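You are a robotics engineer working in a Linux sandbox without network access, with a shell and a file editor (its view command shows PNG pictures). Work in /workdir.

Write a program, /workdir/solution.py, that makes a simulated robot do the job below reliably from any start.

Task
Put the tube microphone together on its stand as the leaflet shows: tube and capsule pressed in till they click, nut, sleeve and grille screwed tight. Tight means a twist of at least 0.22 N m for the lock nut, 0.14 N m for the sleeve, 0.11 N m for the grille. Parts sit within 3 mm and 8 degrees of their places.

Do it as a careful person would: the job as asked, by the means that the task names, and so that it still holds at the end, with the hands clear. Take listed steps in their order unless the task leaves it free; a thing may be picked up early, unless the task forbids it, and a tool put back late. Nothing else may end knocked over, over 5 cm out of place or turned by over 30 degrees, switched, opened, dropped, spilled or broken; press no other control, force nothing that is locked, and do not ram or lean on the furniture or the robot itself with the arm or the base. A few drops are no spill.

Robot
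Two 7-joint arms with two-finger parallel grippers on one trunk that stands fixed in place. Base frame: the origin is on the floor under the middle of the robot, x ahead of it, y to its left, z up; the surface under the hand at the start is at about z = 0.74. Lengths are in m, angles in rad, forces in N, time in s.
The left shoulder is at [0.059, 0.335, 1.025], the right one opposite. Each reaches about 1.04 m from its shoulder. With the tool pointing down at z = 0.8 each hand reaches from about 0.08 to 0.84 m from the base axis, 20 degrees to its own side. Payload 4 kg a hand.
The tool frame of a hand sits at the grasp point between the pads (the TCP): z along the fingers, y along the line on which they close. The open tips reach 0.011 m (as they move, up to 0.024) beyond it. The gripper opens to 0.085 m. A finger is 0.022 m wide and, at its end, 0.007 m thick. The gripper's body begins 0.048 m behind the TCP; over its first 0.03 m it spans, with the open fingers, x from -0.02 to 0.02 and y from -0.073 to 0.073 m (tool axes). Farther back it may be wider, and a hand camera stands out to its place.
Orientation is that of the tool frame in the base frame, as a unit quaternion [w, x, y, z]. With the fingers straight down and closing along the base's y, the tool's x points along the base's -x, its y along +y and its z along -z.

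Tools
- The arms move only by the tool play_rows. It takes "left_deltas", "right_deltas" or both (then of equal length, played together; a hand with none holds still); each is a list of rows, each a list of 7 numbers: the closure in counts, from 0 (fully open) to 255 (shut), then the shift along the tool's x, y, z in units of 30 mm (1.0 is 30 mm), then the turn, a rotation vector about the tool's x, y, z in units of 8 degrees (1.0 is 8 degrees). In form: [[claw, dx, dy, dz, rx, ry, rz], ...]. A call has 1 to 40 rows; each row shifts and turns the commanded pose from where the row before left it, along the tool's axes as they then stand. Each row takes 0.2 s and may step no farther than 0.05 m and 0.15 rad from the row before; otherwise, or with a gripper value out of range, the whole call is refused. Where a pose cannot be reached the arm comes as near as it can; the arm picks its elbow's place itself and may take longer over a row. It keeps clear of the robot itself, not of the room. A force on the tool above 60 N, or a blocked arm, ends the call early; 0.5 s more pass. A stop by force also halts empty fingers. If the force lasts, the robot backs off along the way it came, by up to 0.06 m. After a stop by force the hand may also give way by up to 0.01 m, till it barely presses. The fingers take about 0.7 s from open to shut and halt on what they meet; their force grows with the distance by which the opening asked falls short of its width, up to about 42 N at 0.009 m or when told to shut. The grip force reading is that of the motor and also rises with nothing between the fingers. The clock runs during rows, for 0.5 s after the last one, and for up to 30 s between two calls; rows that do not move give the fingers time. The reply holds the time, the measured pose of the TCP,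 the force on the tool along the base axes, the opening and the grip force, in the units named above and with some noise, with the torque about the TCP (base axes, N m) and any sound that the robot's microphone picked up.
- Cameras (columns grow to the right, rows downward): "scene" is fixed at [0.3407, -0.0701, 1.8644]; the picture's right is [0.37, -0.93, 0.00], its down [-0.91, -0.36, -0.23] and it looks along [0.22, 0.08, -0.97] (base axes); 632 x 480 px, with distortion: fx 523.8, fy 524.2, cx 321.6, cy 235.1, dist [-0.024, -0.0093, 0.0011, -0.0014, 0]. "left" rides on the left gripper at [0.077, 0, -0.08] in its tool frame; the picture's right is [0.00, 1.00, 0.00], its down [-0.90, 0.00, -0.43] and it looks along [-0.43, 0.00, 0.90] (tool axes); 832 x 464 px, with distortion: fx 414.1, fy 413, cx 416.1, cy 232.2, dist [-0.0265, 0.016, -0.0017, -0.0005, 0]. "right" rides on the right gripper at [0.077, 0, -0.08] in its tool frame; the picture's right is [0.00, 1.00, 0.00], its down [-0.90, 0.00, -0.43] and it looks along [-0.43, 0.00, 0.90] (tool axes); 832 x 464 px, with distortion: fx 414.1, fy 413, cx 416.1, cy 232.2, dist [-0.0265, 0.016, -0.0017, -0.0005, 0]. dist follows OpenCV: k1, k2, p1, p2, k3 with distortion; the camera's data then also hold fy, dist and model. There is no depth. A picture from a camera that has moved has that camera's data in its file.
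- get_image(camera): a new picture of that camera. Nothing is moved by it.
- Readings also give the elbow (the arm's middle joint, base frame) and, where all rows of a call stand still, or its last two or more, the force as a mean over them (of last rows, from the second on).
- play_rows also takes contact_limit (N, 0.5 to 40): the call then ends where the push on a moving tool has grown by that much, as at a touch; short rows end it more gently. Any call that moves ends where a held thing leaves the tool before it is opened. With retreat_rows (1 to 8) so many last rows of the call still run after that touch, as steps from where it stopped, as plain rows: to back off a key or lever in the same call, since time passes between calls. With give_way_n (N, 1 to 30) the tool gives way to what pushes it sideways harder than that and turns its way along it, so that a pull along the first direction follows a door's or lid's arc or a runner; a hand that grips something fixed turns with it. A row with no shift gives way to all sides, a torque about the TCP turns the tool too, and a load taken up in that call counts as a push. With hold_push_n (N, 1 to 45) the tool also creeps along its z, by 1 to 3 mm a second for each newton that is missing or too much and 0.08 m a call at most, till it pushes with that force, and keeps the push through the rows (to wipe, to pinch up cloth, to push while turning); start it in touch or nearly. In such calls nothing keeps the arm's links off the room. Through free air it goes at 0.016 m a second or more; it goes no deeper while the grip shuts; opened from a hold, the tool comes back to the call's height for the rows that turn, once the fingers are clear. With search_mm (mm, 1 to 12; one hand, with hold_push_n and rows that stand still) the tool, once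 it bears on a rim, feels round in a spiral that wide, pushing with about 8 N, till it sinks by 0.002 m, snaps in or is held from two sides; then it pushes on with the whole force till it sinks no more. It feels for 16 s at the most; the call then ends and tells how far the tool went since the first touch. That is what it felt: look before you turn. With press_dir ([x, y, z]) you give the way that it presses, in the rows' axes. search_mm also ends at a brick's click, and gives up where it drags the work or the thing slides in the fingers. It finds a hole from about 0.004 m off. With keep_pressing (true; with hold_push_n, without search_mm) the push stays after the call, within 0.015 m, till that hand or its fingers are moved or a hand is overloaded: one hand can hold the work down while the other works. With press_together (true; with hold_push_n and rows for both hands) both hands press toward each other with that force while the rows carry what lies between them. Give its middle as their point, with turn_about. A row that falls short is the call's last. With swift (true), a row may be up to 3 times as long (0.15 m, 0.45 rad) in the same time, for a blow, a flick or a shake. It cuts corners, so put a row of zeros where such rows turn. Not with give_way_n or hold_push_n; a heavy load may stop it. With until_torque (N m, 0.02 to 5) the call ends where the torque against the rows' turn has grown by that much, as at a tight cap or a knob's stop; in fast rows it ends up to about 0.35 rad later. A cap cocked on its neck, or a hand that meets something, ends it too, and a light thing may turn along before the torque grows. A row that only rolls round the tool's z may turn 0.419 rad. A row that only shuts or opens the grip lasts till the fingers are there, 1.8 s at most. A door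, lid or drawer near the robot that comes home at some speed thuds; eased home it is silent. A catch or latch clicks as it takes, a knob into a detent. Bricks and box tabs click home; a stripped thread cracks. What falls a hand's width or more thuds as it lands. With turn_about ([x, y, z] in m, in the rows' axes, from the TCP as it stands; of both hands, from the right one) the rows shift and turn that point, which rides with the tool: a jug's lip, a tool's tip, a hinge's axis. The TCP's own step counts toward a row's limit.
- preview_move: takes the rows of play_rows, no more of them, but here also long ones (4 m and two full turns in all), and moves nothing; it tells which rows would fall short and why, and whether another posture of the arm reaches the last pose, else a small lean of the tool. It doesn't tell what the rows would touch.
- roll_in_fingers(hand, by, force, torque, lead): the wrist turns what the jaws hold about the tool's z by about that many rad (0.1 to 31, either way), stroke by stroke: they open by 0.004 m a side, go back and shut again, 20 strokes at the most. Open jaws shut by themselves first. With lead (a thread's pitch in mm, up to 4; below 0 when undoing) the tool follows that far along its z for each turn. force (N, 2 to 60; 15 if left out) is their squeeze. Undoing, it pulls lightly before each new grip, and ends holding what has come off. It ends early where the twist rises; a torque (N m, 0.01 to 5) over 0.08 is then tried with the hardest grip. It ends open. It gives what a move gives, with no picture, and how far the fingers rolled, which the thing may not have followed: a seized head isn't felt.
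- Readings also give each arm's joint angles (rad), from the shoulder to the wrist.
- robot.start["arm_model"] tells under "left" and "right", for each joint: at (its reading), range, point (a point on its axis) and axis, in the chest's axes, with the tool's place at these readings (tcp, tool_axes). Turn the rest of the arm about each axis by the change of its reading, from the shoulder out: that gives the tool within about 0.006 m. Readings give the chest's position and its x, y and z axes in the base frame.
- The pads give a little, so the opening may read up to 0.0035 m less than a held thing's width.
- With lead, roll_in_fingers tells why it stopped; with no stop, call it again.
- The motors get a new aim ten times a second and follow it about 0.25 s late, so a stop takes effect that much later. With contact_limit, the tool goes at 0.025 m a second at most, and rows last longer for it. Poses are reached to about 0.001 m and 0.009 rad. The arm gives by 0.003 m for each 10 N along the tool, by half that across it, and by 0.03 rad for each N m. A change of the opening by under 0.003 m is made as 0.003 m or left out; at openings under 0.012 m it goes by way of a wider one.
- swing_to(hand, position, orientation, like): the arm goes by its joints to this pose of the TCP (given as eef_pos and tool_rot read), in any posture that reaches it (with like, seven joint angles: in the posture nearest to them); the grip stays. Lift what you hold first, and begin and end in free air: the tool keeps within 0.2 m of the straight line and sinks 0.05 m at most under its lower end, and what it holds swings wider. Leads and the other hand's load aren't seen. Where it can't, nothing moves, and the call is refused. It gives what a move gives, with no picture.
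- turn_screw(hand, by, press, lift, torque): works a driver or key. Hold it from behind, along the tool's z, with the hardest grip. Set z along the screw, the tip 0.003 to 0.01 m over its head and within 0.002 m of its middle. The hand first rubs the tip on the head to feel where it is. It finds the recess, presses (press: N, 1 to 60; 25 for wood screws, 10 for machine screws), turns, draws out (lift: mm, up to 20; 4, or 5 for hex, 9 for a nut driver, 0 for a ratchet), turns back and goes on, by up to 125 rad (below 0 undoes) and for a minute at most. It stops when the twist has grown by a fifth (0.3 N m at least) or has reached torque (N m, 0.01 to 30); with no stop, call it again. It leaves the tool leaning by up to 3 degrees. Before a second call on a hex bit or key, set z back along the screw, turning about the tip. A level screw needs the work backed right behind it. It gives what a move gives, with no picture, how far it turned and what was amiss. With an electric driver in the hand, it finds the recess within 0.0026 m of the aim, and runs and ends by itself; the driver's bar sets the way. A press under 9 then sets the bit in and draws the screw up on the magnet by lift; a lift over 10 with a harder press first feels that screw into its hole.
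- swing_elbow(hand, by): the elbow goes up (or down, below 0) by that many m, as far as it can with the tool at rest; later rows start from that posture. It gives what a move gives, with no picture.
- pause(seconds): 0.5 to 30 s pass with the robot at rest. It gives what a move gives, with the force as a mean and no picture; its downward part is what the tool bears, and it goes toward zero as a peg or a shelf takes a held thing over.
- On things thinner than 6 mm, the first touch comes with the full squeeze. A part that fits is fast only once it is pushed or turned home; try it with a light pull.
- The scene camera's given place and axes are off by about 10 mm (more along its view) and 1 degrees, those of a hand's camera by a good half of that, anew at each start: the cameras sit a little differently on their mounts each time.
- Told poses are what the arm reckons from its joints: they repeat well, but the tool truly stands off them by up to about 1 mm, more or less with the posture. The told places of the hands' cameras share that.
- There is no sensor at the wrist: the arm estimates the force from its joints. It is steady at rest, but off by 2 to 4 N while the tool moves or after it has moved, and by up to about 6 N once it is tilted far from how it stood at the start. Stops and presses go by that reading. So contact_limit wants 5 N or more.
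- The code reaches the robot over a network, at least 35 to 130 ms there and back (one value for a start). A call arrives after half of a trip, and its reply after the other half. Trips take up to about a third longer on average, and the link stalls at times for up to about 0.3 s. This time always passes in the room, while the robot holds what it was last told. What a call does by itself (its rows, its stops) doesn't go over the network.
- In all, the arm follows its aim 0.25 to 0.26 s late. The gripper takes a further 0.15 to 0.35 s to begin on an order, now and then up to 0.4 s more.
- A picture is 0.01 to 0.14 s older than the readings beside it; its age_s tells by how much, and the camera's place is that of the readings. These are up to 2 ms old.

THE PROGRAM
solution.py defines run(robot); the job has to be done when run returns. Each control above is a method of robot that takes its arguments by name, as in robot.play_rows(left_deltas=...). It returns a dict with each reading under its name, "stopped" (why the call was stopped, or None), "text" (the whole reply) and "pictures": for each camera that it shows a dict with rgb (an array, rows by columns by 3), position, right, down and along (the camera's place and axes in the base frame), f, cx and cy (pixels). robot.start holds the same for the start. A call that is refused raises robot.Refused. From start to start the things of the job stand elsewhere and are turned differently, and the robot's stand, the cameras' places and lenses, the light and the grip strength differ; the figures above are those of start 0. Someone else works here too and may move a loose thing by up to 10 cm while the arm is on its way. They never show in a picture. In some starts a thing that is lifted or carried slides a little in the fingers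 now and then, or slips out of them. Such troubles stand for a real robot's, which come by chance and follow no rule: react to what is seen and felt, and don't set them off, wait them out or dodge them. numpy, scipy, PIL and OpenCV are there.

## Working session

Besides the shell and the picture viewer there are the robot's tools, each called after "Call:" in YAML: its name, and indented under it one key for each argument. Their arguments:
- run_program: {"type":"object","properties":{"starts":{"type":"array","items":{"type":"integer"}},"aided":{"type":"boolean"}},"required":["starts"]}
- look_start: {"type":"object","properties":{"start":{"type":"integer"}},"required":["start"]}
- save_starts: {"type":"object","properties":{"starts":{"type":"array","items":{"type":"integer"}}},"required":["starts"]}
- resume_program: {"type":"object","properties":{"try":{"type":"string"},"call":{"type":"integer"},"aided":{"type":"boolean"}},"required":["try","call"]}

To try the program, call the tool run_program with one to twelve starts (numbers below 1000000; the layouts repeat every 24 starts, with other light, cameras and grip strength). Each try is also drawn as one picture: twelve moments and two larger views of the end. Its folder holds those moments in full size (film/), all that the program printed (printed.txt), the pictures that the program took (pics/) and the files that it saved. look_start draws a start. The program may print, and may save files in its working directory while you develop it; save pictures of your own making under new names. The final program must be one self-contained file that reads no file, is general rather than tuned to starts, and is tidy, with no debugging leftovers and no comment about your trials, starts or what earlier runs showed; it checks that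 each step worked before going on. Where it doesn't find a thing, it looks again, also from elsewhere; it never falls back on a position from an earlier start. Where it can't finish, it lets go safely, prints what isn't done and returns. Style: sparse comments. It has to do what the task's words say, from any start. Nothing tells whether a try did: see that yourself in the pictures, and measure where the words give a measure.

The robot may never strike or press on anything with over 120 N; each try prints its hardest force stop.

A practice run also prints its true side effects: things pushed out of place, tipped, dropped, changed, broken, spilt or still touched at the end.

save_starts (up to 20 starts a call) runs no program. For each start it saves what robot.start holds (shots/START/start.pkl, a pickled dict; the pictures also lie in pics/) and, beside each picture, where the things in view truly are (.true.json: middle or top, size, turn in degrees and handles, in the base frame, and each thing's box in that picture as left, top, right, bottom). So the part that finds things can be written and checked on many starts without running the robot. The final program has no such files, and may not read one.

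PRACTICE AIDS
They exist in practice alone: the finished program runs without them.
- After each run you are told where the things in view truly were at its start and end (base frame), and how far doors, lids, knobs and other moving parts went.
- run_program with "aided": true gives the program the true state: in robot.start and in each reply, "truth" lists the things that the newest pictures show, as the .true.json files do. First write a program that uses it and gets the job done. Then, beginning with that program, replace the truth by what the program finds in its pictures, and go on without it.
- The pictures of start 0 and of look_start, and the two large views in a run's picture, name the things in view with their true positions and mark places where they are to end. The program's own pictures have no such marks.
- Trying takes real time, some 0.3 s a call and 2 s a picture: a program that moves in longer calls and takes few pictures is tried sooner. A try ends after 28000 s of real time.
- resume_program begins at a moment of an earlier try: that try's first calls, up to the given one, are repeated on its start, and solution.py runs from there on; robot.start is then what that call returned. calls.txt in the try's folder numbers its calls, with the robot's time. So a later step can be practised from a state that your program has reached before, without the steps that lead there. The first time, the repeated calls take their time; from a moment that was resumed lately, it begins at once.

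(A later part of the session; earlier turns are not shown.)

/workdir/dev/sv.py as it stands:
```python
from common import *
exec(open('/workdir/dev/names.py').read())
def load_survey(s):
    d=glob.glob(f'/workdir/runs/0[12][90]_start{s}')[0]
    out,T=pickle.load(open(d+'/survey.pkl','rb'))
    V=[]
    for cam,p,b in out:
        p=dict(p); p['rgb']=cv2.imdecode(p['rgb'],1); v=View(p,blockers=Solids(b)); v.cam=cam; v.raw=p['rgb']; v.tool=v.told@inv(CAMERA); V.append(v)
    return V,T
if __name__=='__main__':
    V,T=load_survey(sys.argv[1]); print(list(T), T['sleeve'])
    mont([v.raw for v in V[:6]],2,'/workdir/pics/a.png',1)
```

```bash
cd /workdir && cat src/60_job.py
```

```text
# ---------------------------------------------------------------- the job

class Thread:
    """Where a screwed part is gripped (mm), its turns, the push that keeps what is below from spinning, and the twist."""

    def __init__(self, low, bite, turns, push, twist):
        self.low, self.bite, self.turns, self.push, self.twist = low * MM, bite * MM, turns, push, twist


THREADS = {"nut": Thread(3, 9, 6, 8, 0.29), "sleeve": Thread(60, 10, 3, 20, 0.19), "grille": Thread(20, 10, 3, 18, 0.16)}
PLUGS = ("tube", "capsule")
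WIDE = ("body", "sleeve", "grille")
SQUEEZE = 12 * MM
STEPS = {"ring": "rubber ring on the spigot", "mount": "shock mount on the post", "nut": "lock nut screwed tight",
         "body": "body in the cup", "tube": "tube pressed in", "sleeve": "sleeve screwed tight",
         "capsule": "capsule pressed in", "grille": "grille screwed tight", "filter": "pop filter in its socket"}


def orbit(local, angle):
    """The step that turns the tool about the z axis of the frame in which its pose is given."""
    change = inv(local) @ spin(Z, angle) @ local
    return np.r_[change[:3, 3], turn_of(change[:3, :3])]


class Job(Scout):
    def __init__(self, robot):
        super().__init__(robot)
        self.done, self.shunned, self.last_place = [], [], np.array([0.6, 0, TABLE])

    def assemble(self):
        self.explore()
        for name in PARTS:
            self.shunned = []
            for _ in range(9):
                try:
                    if self.work_on(name):
                        break
                except Trouble as trouble:
                    print(f"{name}: {trouble}; trying again")
                    self.recover()
            else:
                raise Trouble(f"the {name} could not be fitted")
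            self.done.append(name)

    def work_on(self, name):
        """Takes the next step with a part; tells whether that finished it."""
        bench = self.bench
        for lost in ("base", name):
            if lost in bench.missing:
                self.find(lost, bench.poses[lost][:3, 3] if lost in bench.poses else self.last_place)
        if name in bench.fitted:
            self.inspect(self.nearest_hand(bench.seat(name)[:3, 3]), name, PARTS[name].proud, [])
        else:
            plan = self.approach(name)
            self.pick(name, plan)
            if not plan.place:
                self.put_down(plan.hand)
                return False
            self.place(plan.hand)
        if name in THREADS:
            self.screw(name)
        if name in PLUGS and not self.clicked():
            self.push_home(name)
        return True

    def recover(self):
        """Gets the hands free, with whatever they still hold put down."""
        for hand in self.hands:
            if hand.side in self.parked:
                continue
            if hand.cargo and not hand.holds(hand.grasp.width):
                self.lose(hand)
            if hand.cargo:
                hand.slide(raised(hand.pose, 0.03 + PARTS[hand.cargo].sinks * self.over_seat(hand)), contact_limit=15)
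                try:
                    self.put_down(hand)
                except Trouble:
                    self.lose(hand) if hand.cargo and not hand.holds(hand.grasp.width) else None
            else:
                hand.grip(max(hand.asked, hand.width + 0.012 * hand.holds(hand.width)))
                hand.slide(backed(hand.pose, 0.05), contact_limit=15)

    def over_seat(self, hand):
        place = apply(inv(self.bench.seat(hand.cargo)) @ hand.pose, hand.held[:3, 3])
        return norm(place[:2]) < 0.012 and place[2] < PARTS[hand.cargo].sinks + 0.015

    def lose(self, hand):
        """The part has left the fingers: it may be on its seat, or anywhere."""
        if self.over_seat(hand):
            self.bench.fitted[hand.cargo] = inv(self.bench.poses["base"]) @ self.bench.seat(hand.cargo)
        else:
            self.bench.missing.add(hand.cargo)
        self.last_place = hand.pose[:3, 3]
        hand.let_go(hand.grasp.width + 0.008)

    # ------------------------------------------------------------ picking up

    def choose(self, name):
        plan = plan_transfer(self.hands, self.bench, name, self.shunned)
        if plan.cost > 3.5:
            shift = plan_shift(self.hands, self.bench, name, self.shunned)
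            plan = shift if shift.cost + 1.5 < plan.cost else plan
        if not np.isfinite(plan.cost):
            self.bench.missing.add(name)
            raise Trouble("no way to grip it")
        return plan

    def approach(self, name):
        """Plans how to take a part, and plans again from a close look until the plan stands."""
        bench = self.bench
        for looks in range(4):
            plan = self.choose(name)
            hand, stand_off = plan.hand, backed(plan.pick.tool, STAND_OFF)
            hand.grip(plan.pick.opening)
            off, askew = apart(hand.pose, stand_off)
            if looks and off < 0.02 and askew < 0.2:
                break
            self.go(hand, stand_off, plan.pick.posture)
            if looks == 3:
                break
            view = hand.picture()
            if not self.spot(name, view, 8 * MM, anywhere=True):
                bench.missing.add(name)
                raise Trouble("it is not where it was")
            middle = apply(bench.poses[name], PARTS[name].middle)
            for other, pose in list(bench.poses.items()):
                if other != name and other != "base" and SHAPES[other].hull.at(pose).distance(middle[None])[0] < 0.07:
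                    self.spot(other, view, 3 * MM)
        return plan

    def pick(self, name, plan):
        hand, poses, width = plan.hand, self.bench.poses, plan.grasp.width
        grasp = Grasp(inv(level(poses[name])) @ plan.pick.tool, width, 0, plan.grasp.key)
        hand.move(backed(plan.pick.tool, STAND_OFF / 2))
        if not self.spot(name, hand.picture(), 3 * MM):
            self.bench.missing.add(name)
            raise Trouble("it is not where it was")
        tool = level(poses[name]) @ grasp.tool
        self.shunned.append((hand.side, grasp.key))
        if hand.slide(tool, step=0.01, contact_limit=8):
            raise Trouble("the hand touched something on its way")
        hand.move(tool, within=0.8 * MM)
        hand.grip(width - (3 * MM if name == "ring" or grasp.key[0] == "ends" else SQUEEZE))
        if not hand.holds(width):
            hand.grip(plan.pick.opening)
            raise Trouble("the fingers did not shut on it")
        self.shunned.pop()
        hand.take(name, grasp, level(poses.pop(name)))
        if hand.slide(raised(hand.pose, 0.05), step=0.008, contact_limit=30):
            raise Trouble(f"it could not be lifted: {hand.reading['stopped']}")

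    def put_down(self, hand):
        name = hand.cargo
        move = rate_lays(hand, self.bench, name, hand.grasp, hand.pose[:3, 3])
        if not np.isfinite(move.cost):
            raise Trouble("no place to put it down")
        self.go(hand, raised(move.tool, 0.05), move.posture)
        self.glance(hand)
        rest = move.tool @ inv(hand.grasp.tool)
        drop = apply(hand.pose @ hand.held, PARTS[name].middle)[2] - apply(rest, PARTS[name].middle)[2]
        self.lower(hand, raised(hand.pose, 0.003 - drop))
        self.bench.poses[name] = rest
        hand.let_go(move.opening)
        hand.move(backed(hand.pose, 0.05), within=5 * MM)

    # ------------------------------------------------------------ setting a part on its seat

    def place(self, hand):
        name, part = hand.cargo, PARTS[hand.cargo]
        for attempt in range(5):
            move = cheapest(rate_places(hand, self.bench, name, hand.grasp, [self.bench.seat(name)],
                                        KEYED.get(name, ROUND), part.sinks + RISE))
            if not np.isfinite(move.cost):
                raise Trouble("the hand cannot bring it to its seat")
            tool = self.line_up(hand, move, attempt > 0)
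            if tool is None:
                hand.move(raised(hand.pose, 0.04), within=5 * MM)
                self.find("base", self.bench.poses["base"][:3, 3])
            elif self.feel_in(hand, tool, attempt):
                break
            else:
                hand.move(raised(tool, part.sinks + RISE), within=5 * MM)
        else:
            self.shunned.append((hand.side, hand.grasp.key))
            raise Trouble("it does not go onto its seat")
        if name in PLUGS and not self.clicked():
            self.press(hand, 25)
        self.bench.fitted[name] = inv(self.bench.poses["base"]) @ self.bench.seat(name)
        hand.let_go(move.opening)
        hand.move(backed(hand.pose, 0.05), within=5 * MM)
        self.inspect(hand, name, part.proud, [hand.picture()])

    def line_up(self, hand, move, doubt):
        """Brings the held part just over its seat; gives the tool's pose with it seated, or None if the base is gone."""
        name, part, views = hand.cargo, PARTS[hand.cargo], []
        hover, obstacles = raised(move.tool, part.sinks + RISE), self.obstacles(hand)
        asides = np.array([hover @ frame((0, side * y, -back)) for y, back in ((0.09, 0.08), (0.06, 0.04)) for side in (1, -1)])
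        cost, postures = hand.rate(np.stack([asides, (asides + hover) / 2, np.broadcast_to(hover, asides.shape)], 1), obstacles)
        cost += np.where(hand.gap(np.nan_to_num(postures), obstacles) > 0.02, (0, 0, 1, 1), np.inf)
        if np.isfinite(cost.min()):
            self.go(hand, asides[cost.argmin()], postures[cost.argmin()])
            views.append(self.glance(hand))
            if not self.sight_base(views, name):
                return None
        hover = raised(self.seating(hand, move.tool), part.sinks + RISE)
        self.go(hand, hover, move.posture)
        for height in (part.sinks + 0.012, part.sinks + 0.003):
            views.append(self.glance(hand, doubt))
            if not self.sight_base(views, name):
                return None
            tool = self.seating(hand, move.tool)
            hand.move(raised(tool, height), step=0.012, within=0.8 * MM)
        return tool

    def seating(self, hand, near):
        """The tool pose, near a given one, at which the held part is on its seat."""
        seat = self.bench.seat(hand.cargo)
        angle = heading((inv(seat) @ near @ hand.held)[:3, 0])
        angle = min(KEYED.get(hand.cargo, [angle]), key=lambda option: abs(wrapped(option - angle)))
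        return seat @ spin(Z, angle) @ inv(hand.held)

    def lower(self, hand, tool, limit=6):
        """Down until the held part bears on something; gives how far above the pose the tool then is."""
        hand.slide(raised(tool, -0.006), step=0.0015, contact_limit=limit)
        return hand.pose[2, 3] - tool[2, 3]

    def feel_in(self, hand, tool, attempt):
        """Lowers the held part and feels for its seat; tells whether it went in."""
        name, part = hand.cargo, PARTS[hand.cargo]
        hand.sounds = ""

        def proud():
            return hand.pose[2, 3] - tool[2, 3] > part.proud and hand.holds(hand.grasp.width)

        self.lower(hand, tool)
        if proud():
            self.glance(hand)
            tool = raised(tool, self.seating(hand, tool)[2, 3] - tool[2, 3])
        if proud():
            self.lower(hand, tool, 9)
        if proud() and name not in WIDE:
            hand.play([np.zeros(6)] * 3, hold_push_n=9, press_dir=(-hand.pose[2, :3]).tolist(), search_mm=4)
        for way in ROUND[2 * (attempt % 2)::4] if name in WIDE and attempt else ():
            if proud():
                aside = shifted(tool, np.array([np.cos(way), np.sin(way), 0]) * (2.5 if attempt < 3 else 4.5) * MM)
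                height = hand.pose[2, 3] - tool[2, 3] + 0.004
                hand.move(raised(hand.pose, 0.004))
                hand.move(raised(aside, height), within=0.8 * MM)
                self.lower(hand, aside)
        return not proud()

    def inspect(self, hand, name, proud, views):
        """Makes sure by sight that a part is on its seat, no higher than so much."""
        bench = self.bench
        for askew in (False, False, True):
            if not views or not askew and views[-1] is None:
                views = self.views_of(hand, apply(bench.seat(name), PARTS[name].middle), 0.2, (45, 45), (name,))
                if not views or not self.sight_base(views[:1], None):
                    bench.missing.add("base")
                    raise Trouble("the base is not where it was")
            sighting = self.sight_seated(name, views, askew)
            off = inv(bench.seat(name)) @ sighting.pose
            if sighting.credible and norm(off[:2, 3]) < 3 * MM and off[2, 3] < proud and off[2, 2] > np.cos(5 * DEG):
                place = off[:3, 3] * ((1, 1, 0) if name in ("mount", "body") else (0, 0, name in THREADS))
                seat = bench.seat(name) @ frame(place) @ spin(Z, heading(off[:3, 0]) * (name == "mount"))
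                bench.fitted[name] = inv(bench.poses["base"]) @ seat
                return
            views = views if len(views) > 1 else []
        del bench.fitted[name]
        self.last_place = bench.seat(name)[:3, 3]
        if sighting.credible:
            bench.poses[name] = sighting.pose
        else:
            bench.missing.add(name)
        raise Trouble("it is not on its seat")

    # ------------------------------------------------------------ pressing and screwing

    def clicked(self):
        return any(sound in hand.sounds for hand in self.hands for sound in ("snap", "click"))

    def press(self, hand, force, step=0.001):
        hand.slide(raised(hand.pose, -force / 1200), step=step, contact_limit=force)

    def push_home(self, name):
        plan = plan_push(self.hands, self.bench, name)
        if not np.isfinite(plan.cost):
            raise Trouble("no hand can push on it")
        hand = plan.hand
        local = inv(self.bench.seat(name)) @ plan.pick.tool
        self.go(hand, raised(plan.pick.tool, 0.05), plan.pick.posture)
        self.sight_base([hand.picture()], name)
        hand.grip(0)
        tool = self.bench.seat(name) @ local
        hand.move(raised(tool, 0.008), within=0.8 * MM)
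        self.lower(hand, tool)
        for force, step in ((30, 0.001), (40, 0.001), (40, 0.0025)):
            if not self.clicked():
                self.press(hand, force, step)
        hand.move(raised(tool, 0.05), within=5 * MM)
        hand.grip(0.05)
        self.inspect(hand, name, 1.5 * MM, [hand.picture()])
        if not self.clicked():
            print(f"the {name} is pressed fully home, but no click was heard")

    def screw(self, name):
        thread = THREADS[name]
        plan = plan_strokes(self.hands, self.bench, name, thread.low, thread.bite)
        if not np.isfinite(plan.cost):
            raise Trouble("no hand can turn it")
        hand = plan.hand
        self.go(hand, backed(plan.pick.tool, 0.05), plan.pick.posture)
        hand.grip(plan.pick.opening)
        if not self.sight_base([hand.picture()], None):
            self.bench.missing.add("base")
            raise Trouble("the base is not where it was")
        start = self.bench.seat(name) @ plan.grasp.tool
        if hand.slide(start, step=0.01, contact_limit=8):
            raise Trouble("the hand touched something on its way")
        for extra in (0, 4, 8):
            left = (thread.turns + 0.25) * 2 * np.pi / (1 + (extra > 0))
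            while left > 0.3:
                angle, stalled = self.stroke(plan, start, left, 0.15 if name == "nut" else 0.3, 0.6 * thread.push + 1, 0.16)
                left = 0 if stalled else left - angle
            stalls = 0
            for _ in range(5):
                angle, stalled = self.stroke(plan, start, np.pi, 0.05, thread.push + extra, thread.twist)
                stalls = stalls + 1 if stalled and (angle < 0.5 or not stalls) else int(stalled)
                if stalls == 2:
                    hand.move(backed(start, 0.05), within=5 * MM)
                    return self.inspect(hand, name, 1.5 * MM, [hand.picture()])
        raise Trouble("it does not get tight")

    def stroke(self, plan, start, most, speed, push, twist):
        """Grips, turns while pushing down, lets go and turns back. Gives the angle, and whether the twist ended it."""
        hand, local, width = plan.hand, plan.grasp.tool, plan.grasp.width
        fastest = 0.14 if plan.grasp.key else 0.4
        speed = min(speed, fastest)
        count = max(round(min(most, plan.place, 31 / (1 / speed + 1 / fastest)) / speed - 0.4), 1)
        angle = count * speed

        def back(by):
            rows = int(by / fastest) + 1
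            return [orbit(local, by / rows)] * rows

        hand.move(start, within=0.8 * MM)
        forth, still = [np.zeros(6)] * 6 + [orbit(local, -speed)] * count, [np.zeros(6)]
        widths = [width - SQUEEZE] * len(forth) + [plan.pick.opening] * (1 + len(back(angle)))
        stopped = hand.play(forth + still + back(angle), widths, hold_push_n=push, press_dir=(-start[2, :3]).tolist(),
                            until_torque=twist)["stopped"]
        if not stopped:
            return angle, False
        stalled = hand.holds(width) and "torque" in stopped
        turned = (0.5 - heading((local @ inv(start) @ hand.pose @ inv(local))[:3, 0])) % (2 * np.pi) - 0.5
        hand.grip(plan.pick.opening)
        if turned > 0.2:
            hand.play(back(turned))
        return (turned, True) if stalled else (angle, False)

    def finish(self):
        """Leaves the hands empty and clear."""
        for step in (self.recover, *(lambda hand=hand: self.park(hand) for hand in self.hands)):
            try:
                step()
            except Trouble as trouble:
                print(trouble)


def run(robot):
    job = Job(robot)
    try:
        job.assemble()
    except (Trouble, robot.Refused) as trouble:
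        print(f"Stopped: {trouble}")
    job.finish()
    left = [step for name, step in STEPS.items() if name not in job.done]
    print("Not done: " + "; ".join(left) if left else "The microphone is assembled.")
```

```bash
cd /workdir && cat dev/wrap.py dev/full.py dev/build.py dev/common.py dev/lg.py dev/ovs.py dev/sub.py
```

```text
# ================= dev harness
import pickle, base64, time as _time, os
np.set_printoptions(suppress=True, linewidth=200, precision=4)
class Spy:
    def __init__(self, robot, n=0):
        self._r = robot; self.start = robot.start; self.Refused = robot.Refused; self.n = n; self.f = open('log.txt', 'w'); self.loud = False
    def __getattr__(self, name):
        def call(**k):
            short = {a: (f'{len(b)} rows claw {b[-1][0]:.0f} sum {np.sum(b,0)[1:].round(2)}' if a.endswith('deltas') else np.round(b, 3).tolist() if isinstance(b, list) else b) for a, b in k.items() if a != 'like'}
            try: r = getattr(self._r, name)(**k)
            except self.Refused as e:
                self.f.write(f'REFUSED {name} {short} {e}\n'); self.f.flush(); raise
            self.n += 1
            h = k.get('hand') or ('left' if 'left_deltas' in k else 'right' if 'right_deltas' in k else None)
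            line = f'#{self.n} {name} ' + ' '.join(f'{b}' if a.endswith('deltas') or a in ('hand', 'camera') else f'{a}={b}' for a, b in short.items() if name != 'swing_to' or a == 'hand')
            if 'time' in r: line += f' t={r["time"]}'
            if h: line += f' pos={r[h+"_eef_pos"]} F={r[h+"_wrist_force"]} T={r[h+"_wrist_torque"]} w={r[h+"_gripper_width"]} g={r[h+"_gripper_force"]}'
            extra = [l for l in r['text'].split('\n') if l and not l.startswith(('left_', 'right_', 'time:', 'chest')) and 'joints allow' not in l] if name != 'get_image' else []
            other = {a: b for a, b in r.items() if not a.startswith(('left_', 'right_', 'chest')) and a not in ('time', 'text', 'pictures', 'taken', 'truth', 'stopped') and 'joints allow' not in a and b}
            line += f' | {extra} {list(other)}' if extra or other else ''
            self.f.write(line + '\n'); self.f.flush()
            if self.loud: print(line)
            return r
        return call
def say(*a):
    print(*a); SPY.f.write('  ' + ' '.join(map(str, a)) + '\n'); SPY.f.flush()
def show(p): return f'{(p[:3,3]/MM).round(1)} z={p[:3,2].round(3)} hx={heading(p[:3,0])/DEG:.1f}'
def overlay(tag, views, items, others=Solids(), size=480):
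    ims = []
    for v in views:
        im = (255*(np.clip(v.rgb, 0, 255)/255.)**0.6).astype(np.uint8)
        U = [v.outline(s, p, others)[1] for s, p in items]; allu = np.vstack(U)
        if len(allu) == 0: allu = np.array([[0, 0], v.size])
        c = (allu.min(0)+allu.max(0))/2; r = (allu.max(0)-allu.min(0)).max()/2*1.1+12; zoom = size/2/r; o = c-r
        im = cv2.warpAffine(im, np.array([[zoom, 0, -o[0]*zoom], [0, zoom, -o[1]*zoom]]), (size, size), flags=cv2.INTER_CUBIC)
        for u in U:
            for a in u: cv2.circle(im, tuple(int(t) for t in np.round((a-o)*zoom*16)), 10, (0, 255, 0), -1, cv2.LINE_AA, 4)
        cv2.putText(im, f'{SPY.n} {tag}', (4, 16), 0, 0.55, (255, 255, 0), 1, cv2.LINE_AA)
        ims.append(im)
    overlay.k += 1
    cv2.imwrite(f'ov_{SPY.n:03d}_{overlay.k:03d}_{tag}.jpg', ims[-1][..., ::-1])
overlay.k = 0
def note(*a): SPY.f.write('  ' + ' '.join(map(str, a)) + '\n'); SPY.f.flush()
def patch(cls, name):
    def deco(f):
        old = getattr(cls, name); setattr(cls, name, lambda self, *a, **k: f(old, self, *a, **k))
    return deco
def sg(s): return f'sup {s.support:.2f} col {s.colour:.2f}' + ('' if s.credible else ' NO')
LAST = []
_best_of = best_of
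def best_of(s): b = _best_of(s); LAST[:] = [b, list(s)]; return b
_refine = refine
SUP = []
def refine(*a, **k): r = _refine(*a, **k); SUP.append(r[1]); del SUP[:-5]; return r
_calibrate = calibrate
def calibrate(views, base):
    r = _calibrate(views, base); note('calibrate', (r[0][:3, 3] / MM).round(1), (turn_of(r[0][:3, :3]) / DEG).round(2), show(r[1]), round(r[2], 2)); return r
@patch(Job, 'hunt')
def _(old, self, name, views, upset):
    s = old(self, name, views, upset); note('hunt', name, s.pose is not None and show(s.pose), sg(s)); return s
@patch(Job, 'spot')
def _(old, self, name, view, *a, **k):
    p = self.bench.poses[name]; ok = old(self, name, view, *a, **k); s = LAST[0]
    note('spot', name, show(s.pose), 'moved', ((s.pose[:3, 3] - p[:3, 3]) / MM).round(1), round(apart(s.pose, p)[1] / DEG, 1), sg(s), np.round([x.support for x in LAST[1]], 2))
    overlay('spot_' + name, [view], [(self.bench.shape(name), s.pose)], self.bench.screens(name)); return ok
@patch(Job, 'fit_held')
def _(old, self, hand, view, doubt):
    h = old(self, hand, view, doubt); d = inv(hand.held) @ h
    note('held', hand.cargo, 'slid', ((h[:3, 3] - hand.held[:3, 3]) / MM).round(1), 'turned', (turn_of(h[:3, :3] @ hand.held[:3, :3].T) / DEG).round(1), 'sup', np.round(SUP[-2:], 2))
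    overlay('held_' + hand.cargo, [view], [(SHAPES[hand.cargo], view.tool @ h)], self.bench.screens()); return h
@patch(Job, 'sight_base')
def _(old, self, views, name):
    B = self.bench; p = B.poses['base']; b = BEARERS.get(name); ok = old(self, views, name); q = B.poses['base']
    note('base', 'moved', ((q[:3, 3] - p[:3, 3]) / MM).round(1), round(wrapped(heading(q[:3, 0]) - heading(p[:3, 0])) / DEG, 2), 'sup', np.round(SUP[-3 if b and ok else -2:], 2), (B.fitted[b][:3, 3] / MM).round(1) if b else '', '' if ok else 'GONE')
    overlay('base', views[-1:], [(B.shape('base'), q)], B.screens('base')); return ok
@patch(Job, 'sight_seated')
def _(old, self, name, views, askew):
    s = old(self, name, views, askew); note('seated', name, show(inv(self.bench.seat(name)) @ s.pose), sg(s), len(views), askew)
    overlay('seated_' + name, views[-1:], [(SHAPES[name], s.pose)], self.bench.screens(name)); return s
@patch(Job, 'choose')
def _(old, self, name):
    t = _time.time(); p = old(self, name); note('plan', name, round(p.cost, 1), p.hand.side, p.grasp.key, 'direct' if p.place else 'SHIFT', f'open {p.pick.opening / MM:.0f} {_time.time() - t:.0f}s'); return p
@patch(Job, 'lower')
def _(old, self, hand, tool, *a):
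    r = old(self, hand, tool, *a); note('lowered', hand.cargo, round(r / MM, 1)); return r
@patch(Job, 'stroke')
def _(old, self, plan, *a):
    r = old(self, plan, *a); note('stroke', plan.grasp.key, np.round(a[1:], 2), '->', round(r[0], 2), r[1]); return r
@patch(Job, 'recover')
def _(old, self):
    e = sys.exc_info()[1]; note('RECOVER', e); return old(self)
@patch(Job, 'work_on')
def _(old, self, name):
    checkpoint(self, name); note('==', name, f'real {_time.time() - T0:.0f}s'); return old(self, name)
@patch(Job, 'place')
def _(old, self, hand): return old(self, hand)
import sys; T0 = _time.time()
def checkpoint(job, tag, **more):
    job.hands[0].call('pause', seconds=0.5)
    keep = lambda d: {k: v for k, v in d.items() if k not in ('robot', 'other', 'reading', 'hands', 'bench', 'chain', 'grasp', 'unexplored', 'explore', 'work_on')}
    pickle.dump(dict(job=keep(vars(job)), bench=vars(job.bench), hands=[keep(vars(h)) for h in job.hands], chains=[vars(h.chain) for h in job.hands], n=SPY.n, more=more), open(f'state_{SPY.n:03d}_{tag}.pkl', 'wb'))
def restore(robot):
    global SPY
    s = pickle.loads(base64.b64decode(STATE)); SPY = Spy(robot, s['n'])
    job = Job.__new__(Job); vars(job).update(s['job']); job.bench = Bench(); job.unexplored = Solids(); vars(job.bench).update(s['bench']); job.hands = []
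    for d, c in zip(s['hands'], s['chains']):
        h = Hand.__new__(Hand); vars(h).update(d); h.robot = SPY; h.reading = robot.start; h.grasp = None; 'aim' in d or h.lose_aim(); h.chain = Chain.__new__(Chain); vars(h.chain).update(c); job.hands.append(h)
    job.hands[0].other, job.hands[1].other = job.hands[::-1]
    job.more = s['more']
    return job
def begin(robot):
    global SPY
    if STATE: return restore(robot)
    SPY = Spy(robot); return Job(SPY)
def truth(job, *names, cam='scene'):
    r = SPY.get_image(camera=cam)
    say('TRUTH', *[f"{t['name']} {t['centre']} yaw {t['yaw']} tilt {t['tilt']} ft {t.get('foot_top_z')};" for t in (r.get('truth') or {} if isinstance(r.get('truth'), list) else (r.get('truth') or {}).get('things', [])) if any(n in t['name'] for n in names)])
def inbase(job, hand): return show(inv(job.bench.poses['base']) @ hand.pose @ hand.held)
_run, _Job = run, Job
def run(robot):
    global Job
    job = begin(robot)
    if STATE:
        job.explore = lambda: None; work = job.work_on; done = list(job.done); job.done = []
        job.work_on = lambda name: name in done or work(name)
    Job = lambda robot: job
    _run(SPY); print(f'calls {SPY.n} real {_time.time() - T0:.0f}s')
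import sys,glob,base64
src=''.join(open(f).read() for f in sorted(glob.glob('/workdir/src/*.py')))
if len(sys.argv)>1:
    st=[a for a in sys.argv[1:] if a.endswith('.pkl')]
    src+=f'\nSTATE={base64.b64encode(open(st[0],"rb").read()) if st else None!r}\n'+open('/workdir/dev/wrap.py').read()
    for a in sys.argv[1:]:
        if a.endswith('.py'): src+='\n'+open(a).read()
compile(src,'solution.py','exec')
open('/workdir/solution.py','w').write(src)
import glob,pickle,sys,os,time,json
for _f in sorted(glob.glob('/workdir/src/*.py')): exec(compile(open(_f).read(),_f,'exec'))
sys.path.insert(0,'/workdir/dev')
from mont import mont
np.set_printoptions(suppress=True,linewidth=200,precision=4)
def oldviews(d,h):
    x=np.load(d+'/he.npy'); out=[]
    for f in sorted(glob.glob(f'{d}/snap*{h}.pkl')):
        l,r=pickle.load(open(f,'rb')); v=View(r['pictures'][h],nudge(x)); v.reading=l; v.raw=r['pictures'][h]['rgb']; out.append(v)
    return out
def draw(v,items,crop=None,zoom=3,size=None,others=Solids()):
    im=(255*(np.clip(v.rgb,0,255)/255.)**0.6).astype(np.uint8)
    U=[v.outline(s,p,others)[1] for s,p in items]
    allu=np.vstack(U+[np.zeros((0,2))])
    if crop is None: 
        if len(allu)==0: allu=np.array([[0,0],v.size])
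        c=(allu.min(0)+allu.max(0))/2; r=(allu.max(0)-allu.min(0)).max()/2*1.1+8; crop=(c[0]-r,c[1]-r,2*r,2*r)
    if size: zoom=size/crop[2]
    A=np.array([[zoom,0,-crop[0]*zoom],[0,zoom,-crop[1]*zoom]],float)
    im=cv2.warpAffine(im,A,(int(round(crop[2]*zoom)),int(round(crop[3]*zoom))),flags=cv2.INTER_CUBIC)
    for k,u in enumerate(U):
        for a in u: cv2.circle(im,tuple(int(t) for t in np.round((a-crop[:2])*zoom*16)),12,[(0,255,0),(255,0,255),(0,255,255),(255,255,0)][k%4],-1,cv2.LINE_AA,4)
    return im
def P(x,y,z,yaw=0): return frame((x,y,z),turn(Z*yaw*DEG))
def lying(name,x,y,yaw,r,mid): return P(x,y,TABLE+r*MM,yaw)@spin(Y,90*DEG)@frame((0,0,-mid*MM))
from PIL import Image
def rundir(r): return glob.glob(f'/workdir/runs/{r}*')[0]
def runview(r,n,mount=np.eye(4),cam=None):
    f=glob.glob(f'{rundir(r)}/pics/{n:03d}_{cam or "*"}.png')[0]; d=json.load(open(f[:-3]+'json')); d['rgb']=np.array(Image.open(f).convert('RGB'))
    v=View(d,mount); v.tool=v.told@inv(CAMERA); v.raw=d['rgb']; return v
def state(r,tag): return pickle.load(open(glob.glob(f'{rundir(r)}/state_*{tag}.pkl')[-1],'rb'))
def show(p): return f'{(p[:3,3]/MM).round(2)} z={p[:3,2].round(3)} hx={heading(p[:3,0])/DEG:.1f}'
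def runview(r,n,mount=np.eye(4),cam=None):
    d=rundir(r); calls=[int(l.split()[0][1:]) for l in open(d+'/log.txt') if l.startswith('#') and 'get_image' in l]
    F=sorted(f for f in glob.glob(d+'/pics/*.png') if not os.path.basename(f).startswith('000_')); F.sort(key=lambda f:int(os.path.basename(f).split('_')[0]))
    f=F[len(F)-len(calls)+calls.index(n)]; d=json.load(open(f[:-3]+'json')); d['rgb']=np.array(Image.open(f).convert('RGB'))
    v=View(d,mount); v.tool=v.told@inv(CAMERA); v.raw=d['rgb']; return v
import sys,re,glob
# lg.py RUN [from-regex] [n] [all]
d=glob.glob(f'/workdir/runs/{sys.argv[1]}')[0]; L=open(d+'/log.txt').read().split('\n')
pat=sys.argv[2] if len(sys.argv)>2 else '.'; n=int(sys.argv[3]) if len(sys.argv)>3 else 60; full=len(sys.argv)>4
i=next(k for k,l in enumerate(L) if re.search(pat,l)); out=[]; last=''
for l in L[i:]:
    if l.startswith('#'):
        last=l.split()[0]; ev=re.findall(r"heard: \w+|stopped[^;']*",l)
        if 'get_image' in l or (not full and not ev): continue
        l=re.sub(r" press_dir=\[.*?\]| T=\[.*?\]| \| .*|play_rows |contact_|_n| sum| t=[\d.]+","",l) if full!=2 else l
        l=re.sub(r'\s+',' ',l).replace('-0. ','0 ').replace('0. ','0 ').replace(', ',',')
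        l+=' '+' '.join(re.sub(r'stopped( in row)? ?(\d*) ?\(\w+ hand\): the',r'STOP\2',e)[:32] for e in ev)
    else: l=re.sub(r'\s+',' ',l).replace('[ ','[').replace('z=[0. 0. 1.] ','').replace('-0. ','0 ').replace('0. ','0 '); l=(last+l if 'RECOVER' in l or '==' in l else l)
    out.append(l[:170])
    if len(out)>=n: break
print('\n'.join(out))
import sys,glob,re,cv2,numpy as np
# ovs.py RUN regex [first call] [count] [cols] [size]
d=glob.glob(f'/workdir/runs/{sys.argv[1]}')[0]; a=sys.argv
lo=int(a[3]) if len(a)>3 else 0; n=int(a[4]) if len(a)>4 else 8; c=int(a[5]) if len(a)>5 else 4; sz=int(a[6]) if len(a)>6 else 320
F=[f for f in sorted(glob.glob(d+'/ov_*.jpg')) if re.search(a[2],f.split('/')[-1]) and int(f.split('/')[-1].split('_')[1])>=lo][:n]
I=[cv2.resize(cv2.imread(f),(sz,sz),interpolation=cv2.INTER_AREA) for f in F]; I+=[I[0]*0]*(-len(I)%c)
cv2.imwrite('/workdir/pics/a.png',np.vstack([np.hstack(I[i:i+c]) for i in range(0,len(I),c)]))
def sub(f,a,b):
    f='/workdir/'+f; s=open(f).read(); assert s.count(a)==1,(f,a,s.count(a)); open(f,'w').write(s.replace(a,b))
def between(f,a,b,new):
    f='/workdir/'+f; s=open(f).read(); assert s.count(a)==1,(f,a,s.count(a)); i=s.index(a); j=s.index(b,i+1) if b else len(s); open(f,'w').write(s[:i]+new+s[j:])
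```

```bash
cd /workdir && ls runs | tail -5 && python3 dev/lg.py 022_start18 "== sleeve" 140
```

```text
020_start123
021_start0
021_start18
022_start0
022_start18
 == sleeve real 1098s
 plan sleeve 0.6 left (75, 0) direct open 70 0s
 hunt sleeve [658.6 55.3 762.6] z=[-0.595 -0.804 0 ] hx=53.3 sup 0.20 col 0.94
 spot sleeve [659.1 55.6 762.4] z=[-0.604 -0.797 0 ] hx=54.3 moved [3.5 -2.5 -0.7] 0.1 sup 0.36 col 0.99 [np.float64(0.36), np.float64(0.28), np.float64(0.17)]
 plan sleeve 0.6 left (75, 0) direct open 70 0s
 spot sleeve [658.8 55.6 762.1] z=[-0.604 -0.797 0 ] hx=53.6 moved [-0.3 0 -0.3] 0.0 sup 0.35 col 0.98 [np.float64(0.35)]
 held sleeve slid [0.4 -0.1 -0.9] turned [0 0 0.] sup [0.55 0.46]
 base moved [-0.2 0.8 0 ] 2.24 sup [0.27 0.3 0 ] [-0.1 0.2 40 ] 
 held sleeve slid [0 0.2 0 ] turned [0 0 -0.1] sup [0.57 0.37]
 base moved [0 -0.1 0 ] 0.01 sup [0.39 0.46 0 ] [-0.1 0.2 40 ] 
 held sleeve slid [0 0 -0.2] turned [0 -0.1 0 ] sup [0.55 0.41]
 base moved [0 0 0.] 0.0 sup [0.44 0.31 0 ] [-0.1 0.2 40 ] 
#445 38 rows claw 153 [-2.13 0.01 0.56 0 0 0 ] limit=6 pos=[0.4954,0.1546,0.876] F=[0.9,3.0,2.2] w=0.0456 g=42.9 STOP35 force on the tool changed stopped in row 35 (left 
 lowered sleeve 3.7
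 seated sleeve [0 0.9 3.1] z=[-0.002 0.004 1. ] hx=-0.0 sup 0.48 col 0.87 1 False
 base moved [-0.1 -1.9 -0.4] -5.07 sup [0.34 0.39] 
 stroke 0 [20.42 0.3 13. 0.16] -> 4.8 False
#461 35 rows claw 81 [0 0 0 0 0 0.] hold_push=13.0 until_torque=0.16 pos=[0.4951,0.1457,0.9007] F=[0.2,-0.9,-0.7] w=0.0456 g=43.3 STOP8 torque grew by the amount  stopped
 stroke 0 [15.62 0.3 13. 0.16] -> 0.39 True
 stroke 0 [3.14 0.05 20 0.19] -> 1.35 False
 stroke 0 [3.14 0.05 20 0.19] -> 1.35 False
 stroke 0 [3.14 0.05 20 0.19] -> 1.35 False
 stroke 0 [3.14 0.05 20 0.19] -> 1.35 False
 stroke 0 [3.14 0.05 20 0.19] -> 1.35 False
#479 35 rows claw 81 [0 0 0 0 0 0.] hold_push=13.0 until_torque=0.16 pos=[0.4968,0.1452,0.8996] F=[-0.3,-1.4,-2.6] w=0.0452 g=43.3 STOP13 torque grew by the amount stoppe
 stroke 0 [10.21 0.3 13. 0.16] -> 1.79 True
 stroke 0 [3.14 0.05 24. 0.19] -> 1.35 False
#485 38 rows claw 81 [0 0 0 0 0 0.] hold_push=24 until_torque=0.19 pos=[0.4941,0.1458,0.9004] F=[-0.4,-1.0,-2.7] w=0.0584 g=0.1 STOP38 torque grew by the amount stopped i
 stroke 0 [3.14 0.05 24. 0.19] -> 1.35 False
 stroke 0 [3.14 0.05 24. 0.19] -> 1.35 False
#490 38 rows claw 81 [0 0 0 0 0 0.] hold_push=24 until_torque=0.19 pos=[0.4959,0.1463,0.8937] F=[-1.1,-1.2,0.0] w=0.0456 g=42.9 STOP29 torque grew by the amount stopped i
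 stroke 0 [3.14 0.05 24. 0.19] -> 1.09 True
#498 38 rows claw 81 [0 0 0 0 0 0.] hold_push=24 until_torque=0.19 pos=[0.4951,0.1461,0.8939] F=[-0.7,0.0,1.1] w=0.0452 g=42.8 STOP12 torque grew by the amount stopped in
 stroke 0 [3.14 0.05 24. 0.19] -> 0.18 True
 seated sleeve [-0.7 0.2 1.1] z=[-0.004 0.006 1. ] hx=0.0 sup 0.44 col 0.93 1 False
#502 == capsule real 1400s
 plan capsule 1.4 left (-60, 0) direct open 48 1s
 hunt capsule [726.9 104.2 751.9] z=[-0.75 -0.661 0 ] hx=-136.7 sup 0.23 col 0.88
 spot capsule [726.9 104.3 751.4] z=[-0.748 -0.663 0 ] hx=-139.6 moved [2.5 -3.9 -0.1] 0.1 sup 0.23 col 0.88 [np.float64(0.23), np.float64(0.09), np.float64(0.2)]
 plan capsule 1.2 left (-60, 0) direct open 48 1s
 spot capsule [726.8 104.5 751.5] z=[-0.751 -0.66 0 ] hx=-140.3 moved [-0.1 0.3 0.1] 0.2 sup 0.28 col 0.87 [np.float64(0.28)]
 held capsule slid [-0.1 -0.1 0.4] turned [0 0 -0.1] sup [0.2 0.21]
 base moved [0.8 -1. -1.5] -0.76 sup [0.48 0.5 0.48] [-0.2 0.2 79.1] 
 held capsule slid [0 -0.1 0 ] turned [0 0 -0.1] sup [0.22 0.23]
 base moved [0.1 -0.4 0 ] 0.01 sup [0.39 0.39 0.39] [-0.2 0.2 79.1] 
 held capsule slid [-11.4 0 -4.2] turned [0 -13.3 0 ] sup [0.17 0.26]
 base moved [0 0.2 0.2] 0.0 sup [0.35 0.34 0.35] [-0.2 0.2 79.1] 
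#522 3 rows claw 219 [ 0.42 -0.01 0.4 0 1.66 0 ] limit=10 pos=[0.4987,0.1573,0.9381] F=[-1.4,0.9,-2.0] w=0.024 g=42.7 STOP3 force on the tool changed  stopped in row 3 (l
#522 RECOVER the left hand did not get to its place: stopped in row 3 (left hand): the force on the tool changed by as much as was asked; the commanded pose now lies on t
 held capsule slid [8.3 0 7.2] turned [0 0 -0.] sup [0.13 0.1 ]
 lowered capsule -4.6
#530 == capsule real 1452s
 plan capsule 1.2 left (-60, 0) direct open 48 1s
 hunt capsule [573.1 -35.3 752. ] z=[-0.006 1. 0 ] hx=-100.5 sup 0.17 col 0.84
 spot capsule [573.1 -35.3 752. ] z=[-0.005 1. 0 ] hx=-100.2 moved [3.1 -0.8 0 ] 0.3 sup 0.17 col 0.84 [np.float64(0.17), np.float64(0.1), np.float64(0.14)]
 plan capsule 1.2 left (-60, 0) direct open 48 0s
 spot capsule [573.1 -35.2 752.1] z=[-0.004 1. 0 ] hx=-103.8 moved [0 0.1 0.1] 0.0 sup 0.19 col 0.86 [np.float64(0.19)]
 held capsule slid [-0.2 -0.2 0.4] turned [0 0 -0.1] sup [0.21 0.22]
 base moved [0.2 0.1 -0.4] -0.37 sup [0.52 0.54 0.52] [-0.2 0.2 79.1] 
 held capsule slid [-0.2 0 0.3] turned [0 0 -0.] sup [0.23 0.21]
 base moved [-0.1 0.2 0.2] 0.0 sup [0.44 0.39 0.44] [-0.2 0.2 79.1] 
 held capsule slid [0.1 0 -0.1] turned [0 0 -0.] sup [0.21 0.2 ]
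 base moved [0 0 0.1] -0.0 sup [0.38 0.31 0.38] [-0.2 0.2 79.1] 
#552 11 rows claw 219 [ 0.43 0 0.25 0 0 0 ] limit=6 pos=[0.5001,0.1624,0.9308] F=[-0.5,3.0,2.1] w=0.024 g=42.0 STOP9 force on the tool changed  stopped in row 9 (left han
 lowered capsule 1.9
#553 21 rows claw 219 [0.6 0 0.35 0 0 0 ] limit=25 pos=[0.5003,0.1618,0.9289] F=[0.2,1.7,0.8] w=0.024 g=41.9 heard: snap STOP17 force on the tool changed stopped in row 1
 seated capsule [-0.1 0.1 0.7] z=[0 0.003 1. ] hx=0.0 sup 0.22 col 0.89 1 False
#557 == grille real 1495s
 plan grille 0.7 left (-75, 0) direct open 70 0s
 hunt grille [458.3 -50.5 762.5] z=[-0.592 0.806 0 ] hx=125.9 sup 0.26 col 0.79
 spot grille [458.4 -50.5 762.5] z=[-0.592 0.806 0 ] hx=-49.2 moved [2.8 -1.9 -0.5] 0.2 sup 0.25 col 0.79 [np.float64(0.25), np.float64(0.18), np.float64(0.22)]
 plan grille 0.5 left (-75, 0) direct open 70 0s
 spot grille [458.1 -50.1 762.1] z=[-0.592 0.806 0 ] hx=-52.7 moved [-0.3 0.4 -0.4] 0.0 sup 0.31 col 0.81 [np.float64(0.31)]
 held grille slid [0.5 -0.2 -0.9] turned [0.1 0 -0.3] sup [0.48 0.19]
 base moved [2. -0.2 0.4] 2.06 sup [0.29 0.32 0.12] [0 0.3 79.1] 
 held grille slid [0.1 0 -0.1] turned [0 0 -0.1] sup [0.46 0.21]
 base moved [-0.9 -0.3 0 ] 0.0 sup [0.25 0.27 0.21] [0.4 0.4 79.1] 
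 held grille slid [0 0 0.1] turned [0 0 -0.] sup [0.43 0.2 ]
 base moved [-0.4 -0.1 0 ] 0.0 sup [0.23 0.19 0.16] [0.6 0.6 79.1] 
#577 27 rows claw 153 [ 1.29 -0.01 0.35 0 0 0 ] limit=6 pos=[0.4918,0.141,0.9246] F=[2.8,-4.5,0.6] w=0.0456 g=42.9 STOP24 force on the tool changed stopped in row 24 (lef
 lowered grille 4.2
 seated grille [0 -0.3 4.1] z=[-0.002 -0.003 1. ] hx=-0.0 sup 0.26 col 0.90 1 False
 base moved [-0.9 1.1 0.9] -1.1 sup [0.27 0.32] 
 stroke 0 [20.42 0.3 11.8 0.16] -> 4.8 False
#593 35 rows claw 81 [0 0 0 0 0 0.] hold_push=11.799999999999999 until_torque=0.16 pos=[0.4942,0.1438,0.9382] F=[-0.4,-0.9,-0.4] w=0.0452 g=42.6 STOP21 torque grew by the
 stroke 0 [15.62 0.3 11.8 0.16] -> 4.4 True
 stroke 0 [3.14 0.05 18. 0.16] -> 1.35 False
 stroke 0 [3.14 0.05 18. 0.16] -> 1.35 False
#601 38 rows claw 81 [0 0 0 0 0 0.] hold_push=18 until_torque=0.16 pos=[0.4956,0.1457,0.9383] F=[-0.1,-1.3,-0.5] w=0.0456 g=42.5 STOP22 torque grew by the amount stopped 
 stroke 0 [3.14 0.05 18. 0.16] -> 0.72 True
 stroke 0 [3.14 0.05 18. 0.16] -> 1.35 False
 stroke 0 [3.14 0.05 18. 0.16] -> 1.35 False
#609 35 rows claw 81 [0 0 0 0 0 0.] hold_push=11.799999999999999 until_torque=0.16 pos=[0.4956,0.1457,0.9385] F=[-0.6,-1.8,-0.7] w=0.0456 g=42.1 STOP10 torque grew by the
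 stroke 0 [10.21 0.3 11.8 0.16] -> 0.97 True
 stroke 0 [3.14 0.05 22. 0.16] -> 1.35 False
 stroke 0 [3.14 0.05 22. 0.16] -> 1.35 False
#617 38 rows claw 81 [0 0 0 0 0 0.] hold_push=22 until_torque=0.16 pos=[0.4961,0.1459,0.9366] F=[-1.6,-1.5,0.9] w=0.0452 g=42.6 STOP9 torque grew by the amount  stopped i
 stroke 0 [3.14 0.05 22. 0.16] -> 0.04 True
#620 38 rows claw 81 [0 0 0 0 0 0.] hold_push=22 until_torque=0.16 pos=[0.4955,0.1461,0.9374] F=[-0.8,-1.0,-0.4] w=0.0448 g=43.4 STOP9 torque grew by the amount  stopped 
 stroke 0 [3.14 0.05 22. 0.16] -> 0.1 True
 seated grille [-0.7 -0.3 0.4] z=[-0.003 0.001 1. ] hx=-0.0 sup 0.39 col 0.90 1 False
#624 == filter real 1773s
 plan filter 0.9 left (-75, 0) direct open 36 2s
 spot filter [639.6 -168.6 742.9] z=[-0.005 -0.006 1. ] hx=8.9 moved [0.8 -0.7 -0.1] 4.5 sup 0.17 col 0.88 [np.float64(0.17)]
 plan filter 0.4 left (-75, 0) direct open 36 1s
 spot filter [640.2 -167.9 743. ] z=[-0.012 -0.011 1. ] hx=10.4 moved [0.5 0.8 0.2] 1.5 sup 0.17 col 0.86 [np.float64(0.17)]
 held filter slid [0.9 -0.6 -1.9] turned [-1.1 1. -0.5] sup [0.36 0.38]
 base moved [0.8 0.5 -0.9] -1.37 sup [0.35 0.4 ] 
 held filter slid [0.1 0 -0.3] turned [-0.2 0.6 -0.1] sup [0.32 0.31]
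 base moved [0.1 -0.5 0.1] -0.08 sup [0.28 0.22] 
 held filter slid [0 0 -0.] turned [0 0.2 0 ] sup [0.33 0.28]
 base moved [0 0 0.1] 0.27 sup [0.2 0.15] 
#645 21 rows claw 255 [ 1.01 0 0.23 0 0 0 ] limit=6 pos=[0.5604,0.1583,0.8765] F=[0.9,2.9,1.7] w=0.0128 g=42.5 STOP6 force on the tool changed  stopped in row 6 (left han
 lowered filter 22.3
 held filter slid [0 0 -0.2] turned [-0.1 0.1 -0.1] sup [0.34 0.33]
#647 19 rows claw 255 [ 0.92 -0.01 0.23 0.01 0.02 0.02] limit=9 pos=[0.5602,0.1588,0.8765] F=[0.9,1.7,2.4] w=0.0128 g=43.0 STOP5 force on the tool changed  stopped in row
 lowered filter 22.3
 held filter slid [0.1 0 2.9] turned [1.8 0.3 0.4] sup [0.37 0.36]
 base moved [-0.1 -0.2 0.3] -0.38 sup [0.34 0.39] 
 held filter slid [3.2 -0.1 -3.4] turned [0.9 0.6 0.1] sup [0.27 0.24]
 base moved [0.1 0.5 0 ] 0.09 sup [0.26 0.23] 
 held filter slid [-0.3 0 1.7] turned [0.2 0.6 0 ] sup [0.26 0.25]
 base moved [0 0 0.1] 0.08 sup [0.2 0.17] 
#660 21 rows claw 255 [ 1.01 -0.01 0.21 0 0 0 ] limit=6 pos=[0.5595,0.1616,0.8788] F=[0.2,0.6,1.7] w=0.0124 g=42.7 STOP7 force on the tool changed  stopped in row 7 (left
 lowered filter 21.4
 held filter slid [-0.4 0.1 2.3] turned [0 0.3 0 ] sup [0.24 0.26]
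#662 19 rows claw 255 [ 0.89 0.01 0.2 -0.01 -0.01 -0.01] limit=9 pos=[0.5596,0.1619,0.8788] F=[-0.1,0.8,2.5] w=0.0124 g=42.7 STOP5 force on the tool changed  stopped in r
 lowered filter 21.4
 held filter slid [2.8 0 -2. ] turned [0.6 0.5 0.2] sup [0.3 0.32]
 base moved [-0.3 -0.5 -0.3] -0.37 sup [0.36 0.41] 
 held filter slid [0.2 0 -1.6] turned [0.1 0.3 0 ] sup [0.25 0.25]
 base moved [0 0.2 0.1] 0.03 sup [0.32 0.33] 
 held filter slid [-1.2 0.1 3.4] turned [-0.6 -4.1 0 ] sup [0.22 0.26]
 base moved [0 0.1 0.1] 0.33 sup [0.23 0.19] 
#674 21 rows claw 255 [ 1. 0 0.26 0 0 0 ] limit=6 pos=[0.5594,0.1573,0.8821] F=[0.0,2.9,1.7] w=0.0124 g=42.9 STOP6 force on the tool changed  stopped in row 6 (left hand)
 lowered filter 22.3
 held filter slid [-0.1 0 0.6] turned [0.1 -0.2 0 ] sup [0.28 0.32]
#676 19 rows claw 255 [ 0.91 -0.02 0.24 0.01 -0.01 -0.03] limit=9 pos=[0.5592,0.1575,0.8821] F=[0.2,2.6,1.0] w=0.0124 g=43.0 STOP5 force on the tool changed  stopped in r
 lowered filter 22.2
#677 3 rows claw 255 [0 0 0 0 0 0.] hold_push=9 search_mm=4 pos=[0.5593,0.163,0.8673] F=[-0.1,2.4,2.5] w=0.0124 g=42.3 stopped in row 3 (left hand): it stopped in row 3 (
```

```bash
cd /workdir && cat dev/t14.py dev/t13.py; ls runs/022_start18 | grep -v ov_ ; grep -E "^  == " runs/022_start18/log.txt
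```

```text
from sv import *
R=pickle.load(open('sv_truth.pkl','rb'))
def rect(v,p):
    a=p[:3,2]; side=unit(np.cross(a,v.pose[:3,3]-apply(p,Z*.028)))
    z,y=np.meshgrid(np.arange(62,-8,-.5)*MM,np.arange(-17,17,.5)*MM,indexing='ij')
    return lookup(v.rgb,v.pixels(p[:3,3]+z[...,None]*a+y[...,None]*side))
def cases():
    S=state('022_start18','tube'); mount=S['hands'][0]['mount']; out=[]
    def lp(x,y,ax): return level(frame((x*MM,y*MM,.7505),turn(Z*heading(ax))@turn(Y*90*DEG)))
    for n,p in [(n,lp(465.8,-296.8,(-.3,.953))) for n in (277,292,322,325,340,343)]+[(n,lp(657.6,279.2,(-1,-.003))) for n in (381,405,407)]:
        v=runview('022_start18',n,mount); v.table=S['hands'][0]['table']; out.append((n,v,p))
    for s in range(100,124):
        V,T=load_survey(s); V=V[:6]; mounts,poses=R[s]; p=poses['tube']
        for v in V: v.mount=mounts[v.cam]; v.table=v.table_colour()
        c=apply(p,Z*.028); V=[v for v in V if len(v.visible(c+grid(.03,.03),Solids(),Solids()))==9]
        if V: out.append((s,min(V,key=lambda v:norm(v.pose[:3,3]-c)),p))
    return out
if __name__=='__main__':
    ims=[]
    for n,v,p in cases():
        r=rect(v,p); r=np.clip(r/np.median(r)*150,0,255).astype(np.uint8); r=cv2.resize(r,None,fx=1.6,fy=1.6,interpolation=cv2.INTER_CUBIC); cv2.putText(r,str(n),(2,12),0,.4,(255,255,0),1); ims.append(r)
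    mont(ims,11,'/workdir/pics/a.png',1)
from common import *
S=state('022_start18','tube'); mount=S['hands'][0]['mount']
def nominal(name,key):
    g=[g for g in side_grasps(name,PARTS[name].lying) if g.key==key][0]; return inv(g.tool)
def half(v):
    d=dict(rgb=cv2.resize(v.raw.astype(np.float32),None,fx=.5,fy=.5,interpolation=cv2.INTER_AREA),position=v.told[:3,3],right=v.told[:3,0],down=v.told[:3,1],along=v.told[:3,2],f=v.focal[0]/2,fy=v.focal[1]/2,cx=(v.centre[0]-.5)/2,cy=(v.centre[1]-.5)/2,dist=v.lens)
    return View(d,v.mount,v.blockers)
def fingers(v,w):
    h,tip=w/2,fingertip(w); s=Solids()
    for side in (1,-1):
        s+=Solids.one(frame((0, side * (h + 0.0035), tip - 0.0188)), (0.011, 0.0035, 0.0188))+Solids.one(frame((0, side * (h + 0.008), tip - 0.027)), (0.008, 0.007, 0.014))
    return s.at(v.tool)
CASES=[(n,'tube',(-75,1),.0204) for n in (351,353,355,358)]+[(n,'tube',(75,0),.0204) for n in (414,416,418)]+[(n,'capsule',(-60,0),.024) for n in (516,518,521,526)]
if __name__=='__main__':
  ims=[];maps=[]
  for n,name,key,w in CASES:
    try: v=runview('022_start18',n,mount)
    except ValueError: print('no',n); continue
    v.blockers=fingers(v,w); p=v.tool@nominal(name,key)
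    ims.append(draw(v,[(SHAPES[name],p)],crop=(316,90,200,300),zoom=1.1)); row=[]
    for vv,sg in ((v,1.5),(half(v),1.0)):
        sh=grid(12*MM,.6*MM,v.tool[:3,[0,2]].T); sc,c=edge_scores(vv,SHAPES[name],p,sh,Solids(),sg,400); sc=(sc/(c+10)).reshape(41,41)
        k=np.unravel_index(sc.argmax(),sc.shape); print(n,name,'peak',(np.array(k)-20)*.6,round(sc.max(),3),'at0',round(sc[19:22,19:22].max(),3),end=' | ')
        row.append(cv2.applyColorMap(cv2.resize((np.clip(sc/sc.max(),0,1)*255).astype(np.uint8),(110,110),interpolation=0),cv2.COLORMAP_JET)[...,::-1])
    print(); ims[-1]=np.vstack([ims[-1],np.hstack(row)])
  mont(ims,6,'/workdir/pics/a.png',1)
calls.txt
film
film.png
log.txt
pics
printed.txt
solution.py
state_033_ring.pkl
state_044_ring.pkl
state_055_ring.pkl
state_067_ring.pkl
state_081_ring.pkl
state_093_ring.pkl
state_114_mount.pkl
state_139_nut.pkl
state_213_nut.pkl
state_252_body.pkl
state_273_tube.pkl
state_280_tube.pkl
state_295_tube.pkl
state_328_tube.pkl
state_378_tube.pkl
state_383_tube.pkl
state_425_sleeve.pkl
state_502_capsule.pkl
state_530_capsule.pkl
state_557_grille.pkl
state_624_filter.pkl
  == ring real 126s
  == ring real 140s
  == ring real 151s
  == ring real 163s
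  == ring real 179s
  == ring real 194s
  == mount real 225s
  == nut real 284s
  == nut real 591s
  == body real 732s
  == tube real 767s
  == tube real 778s
  == tube real 808s
  == tube real 874s
  == tube real 995s
  == tube real 1001s
  == sleeve real 1098s
  == capsule real 1400s
  == capsule real 1452s
  == grille real 1495s
  == filter real 1773s
```

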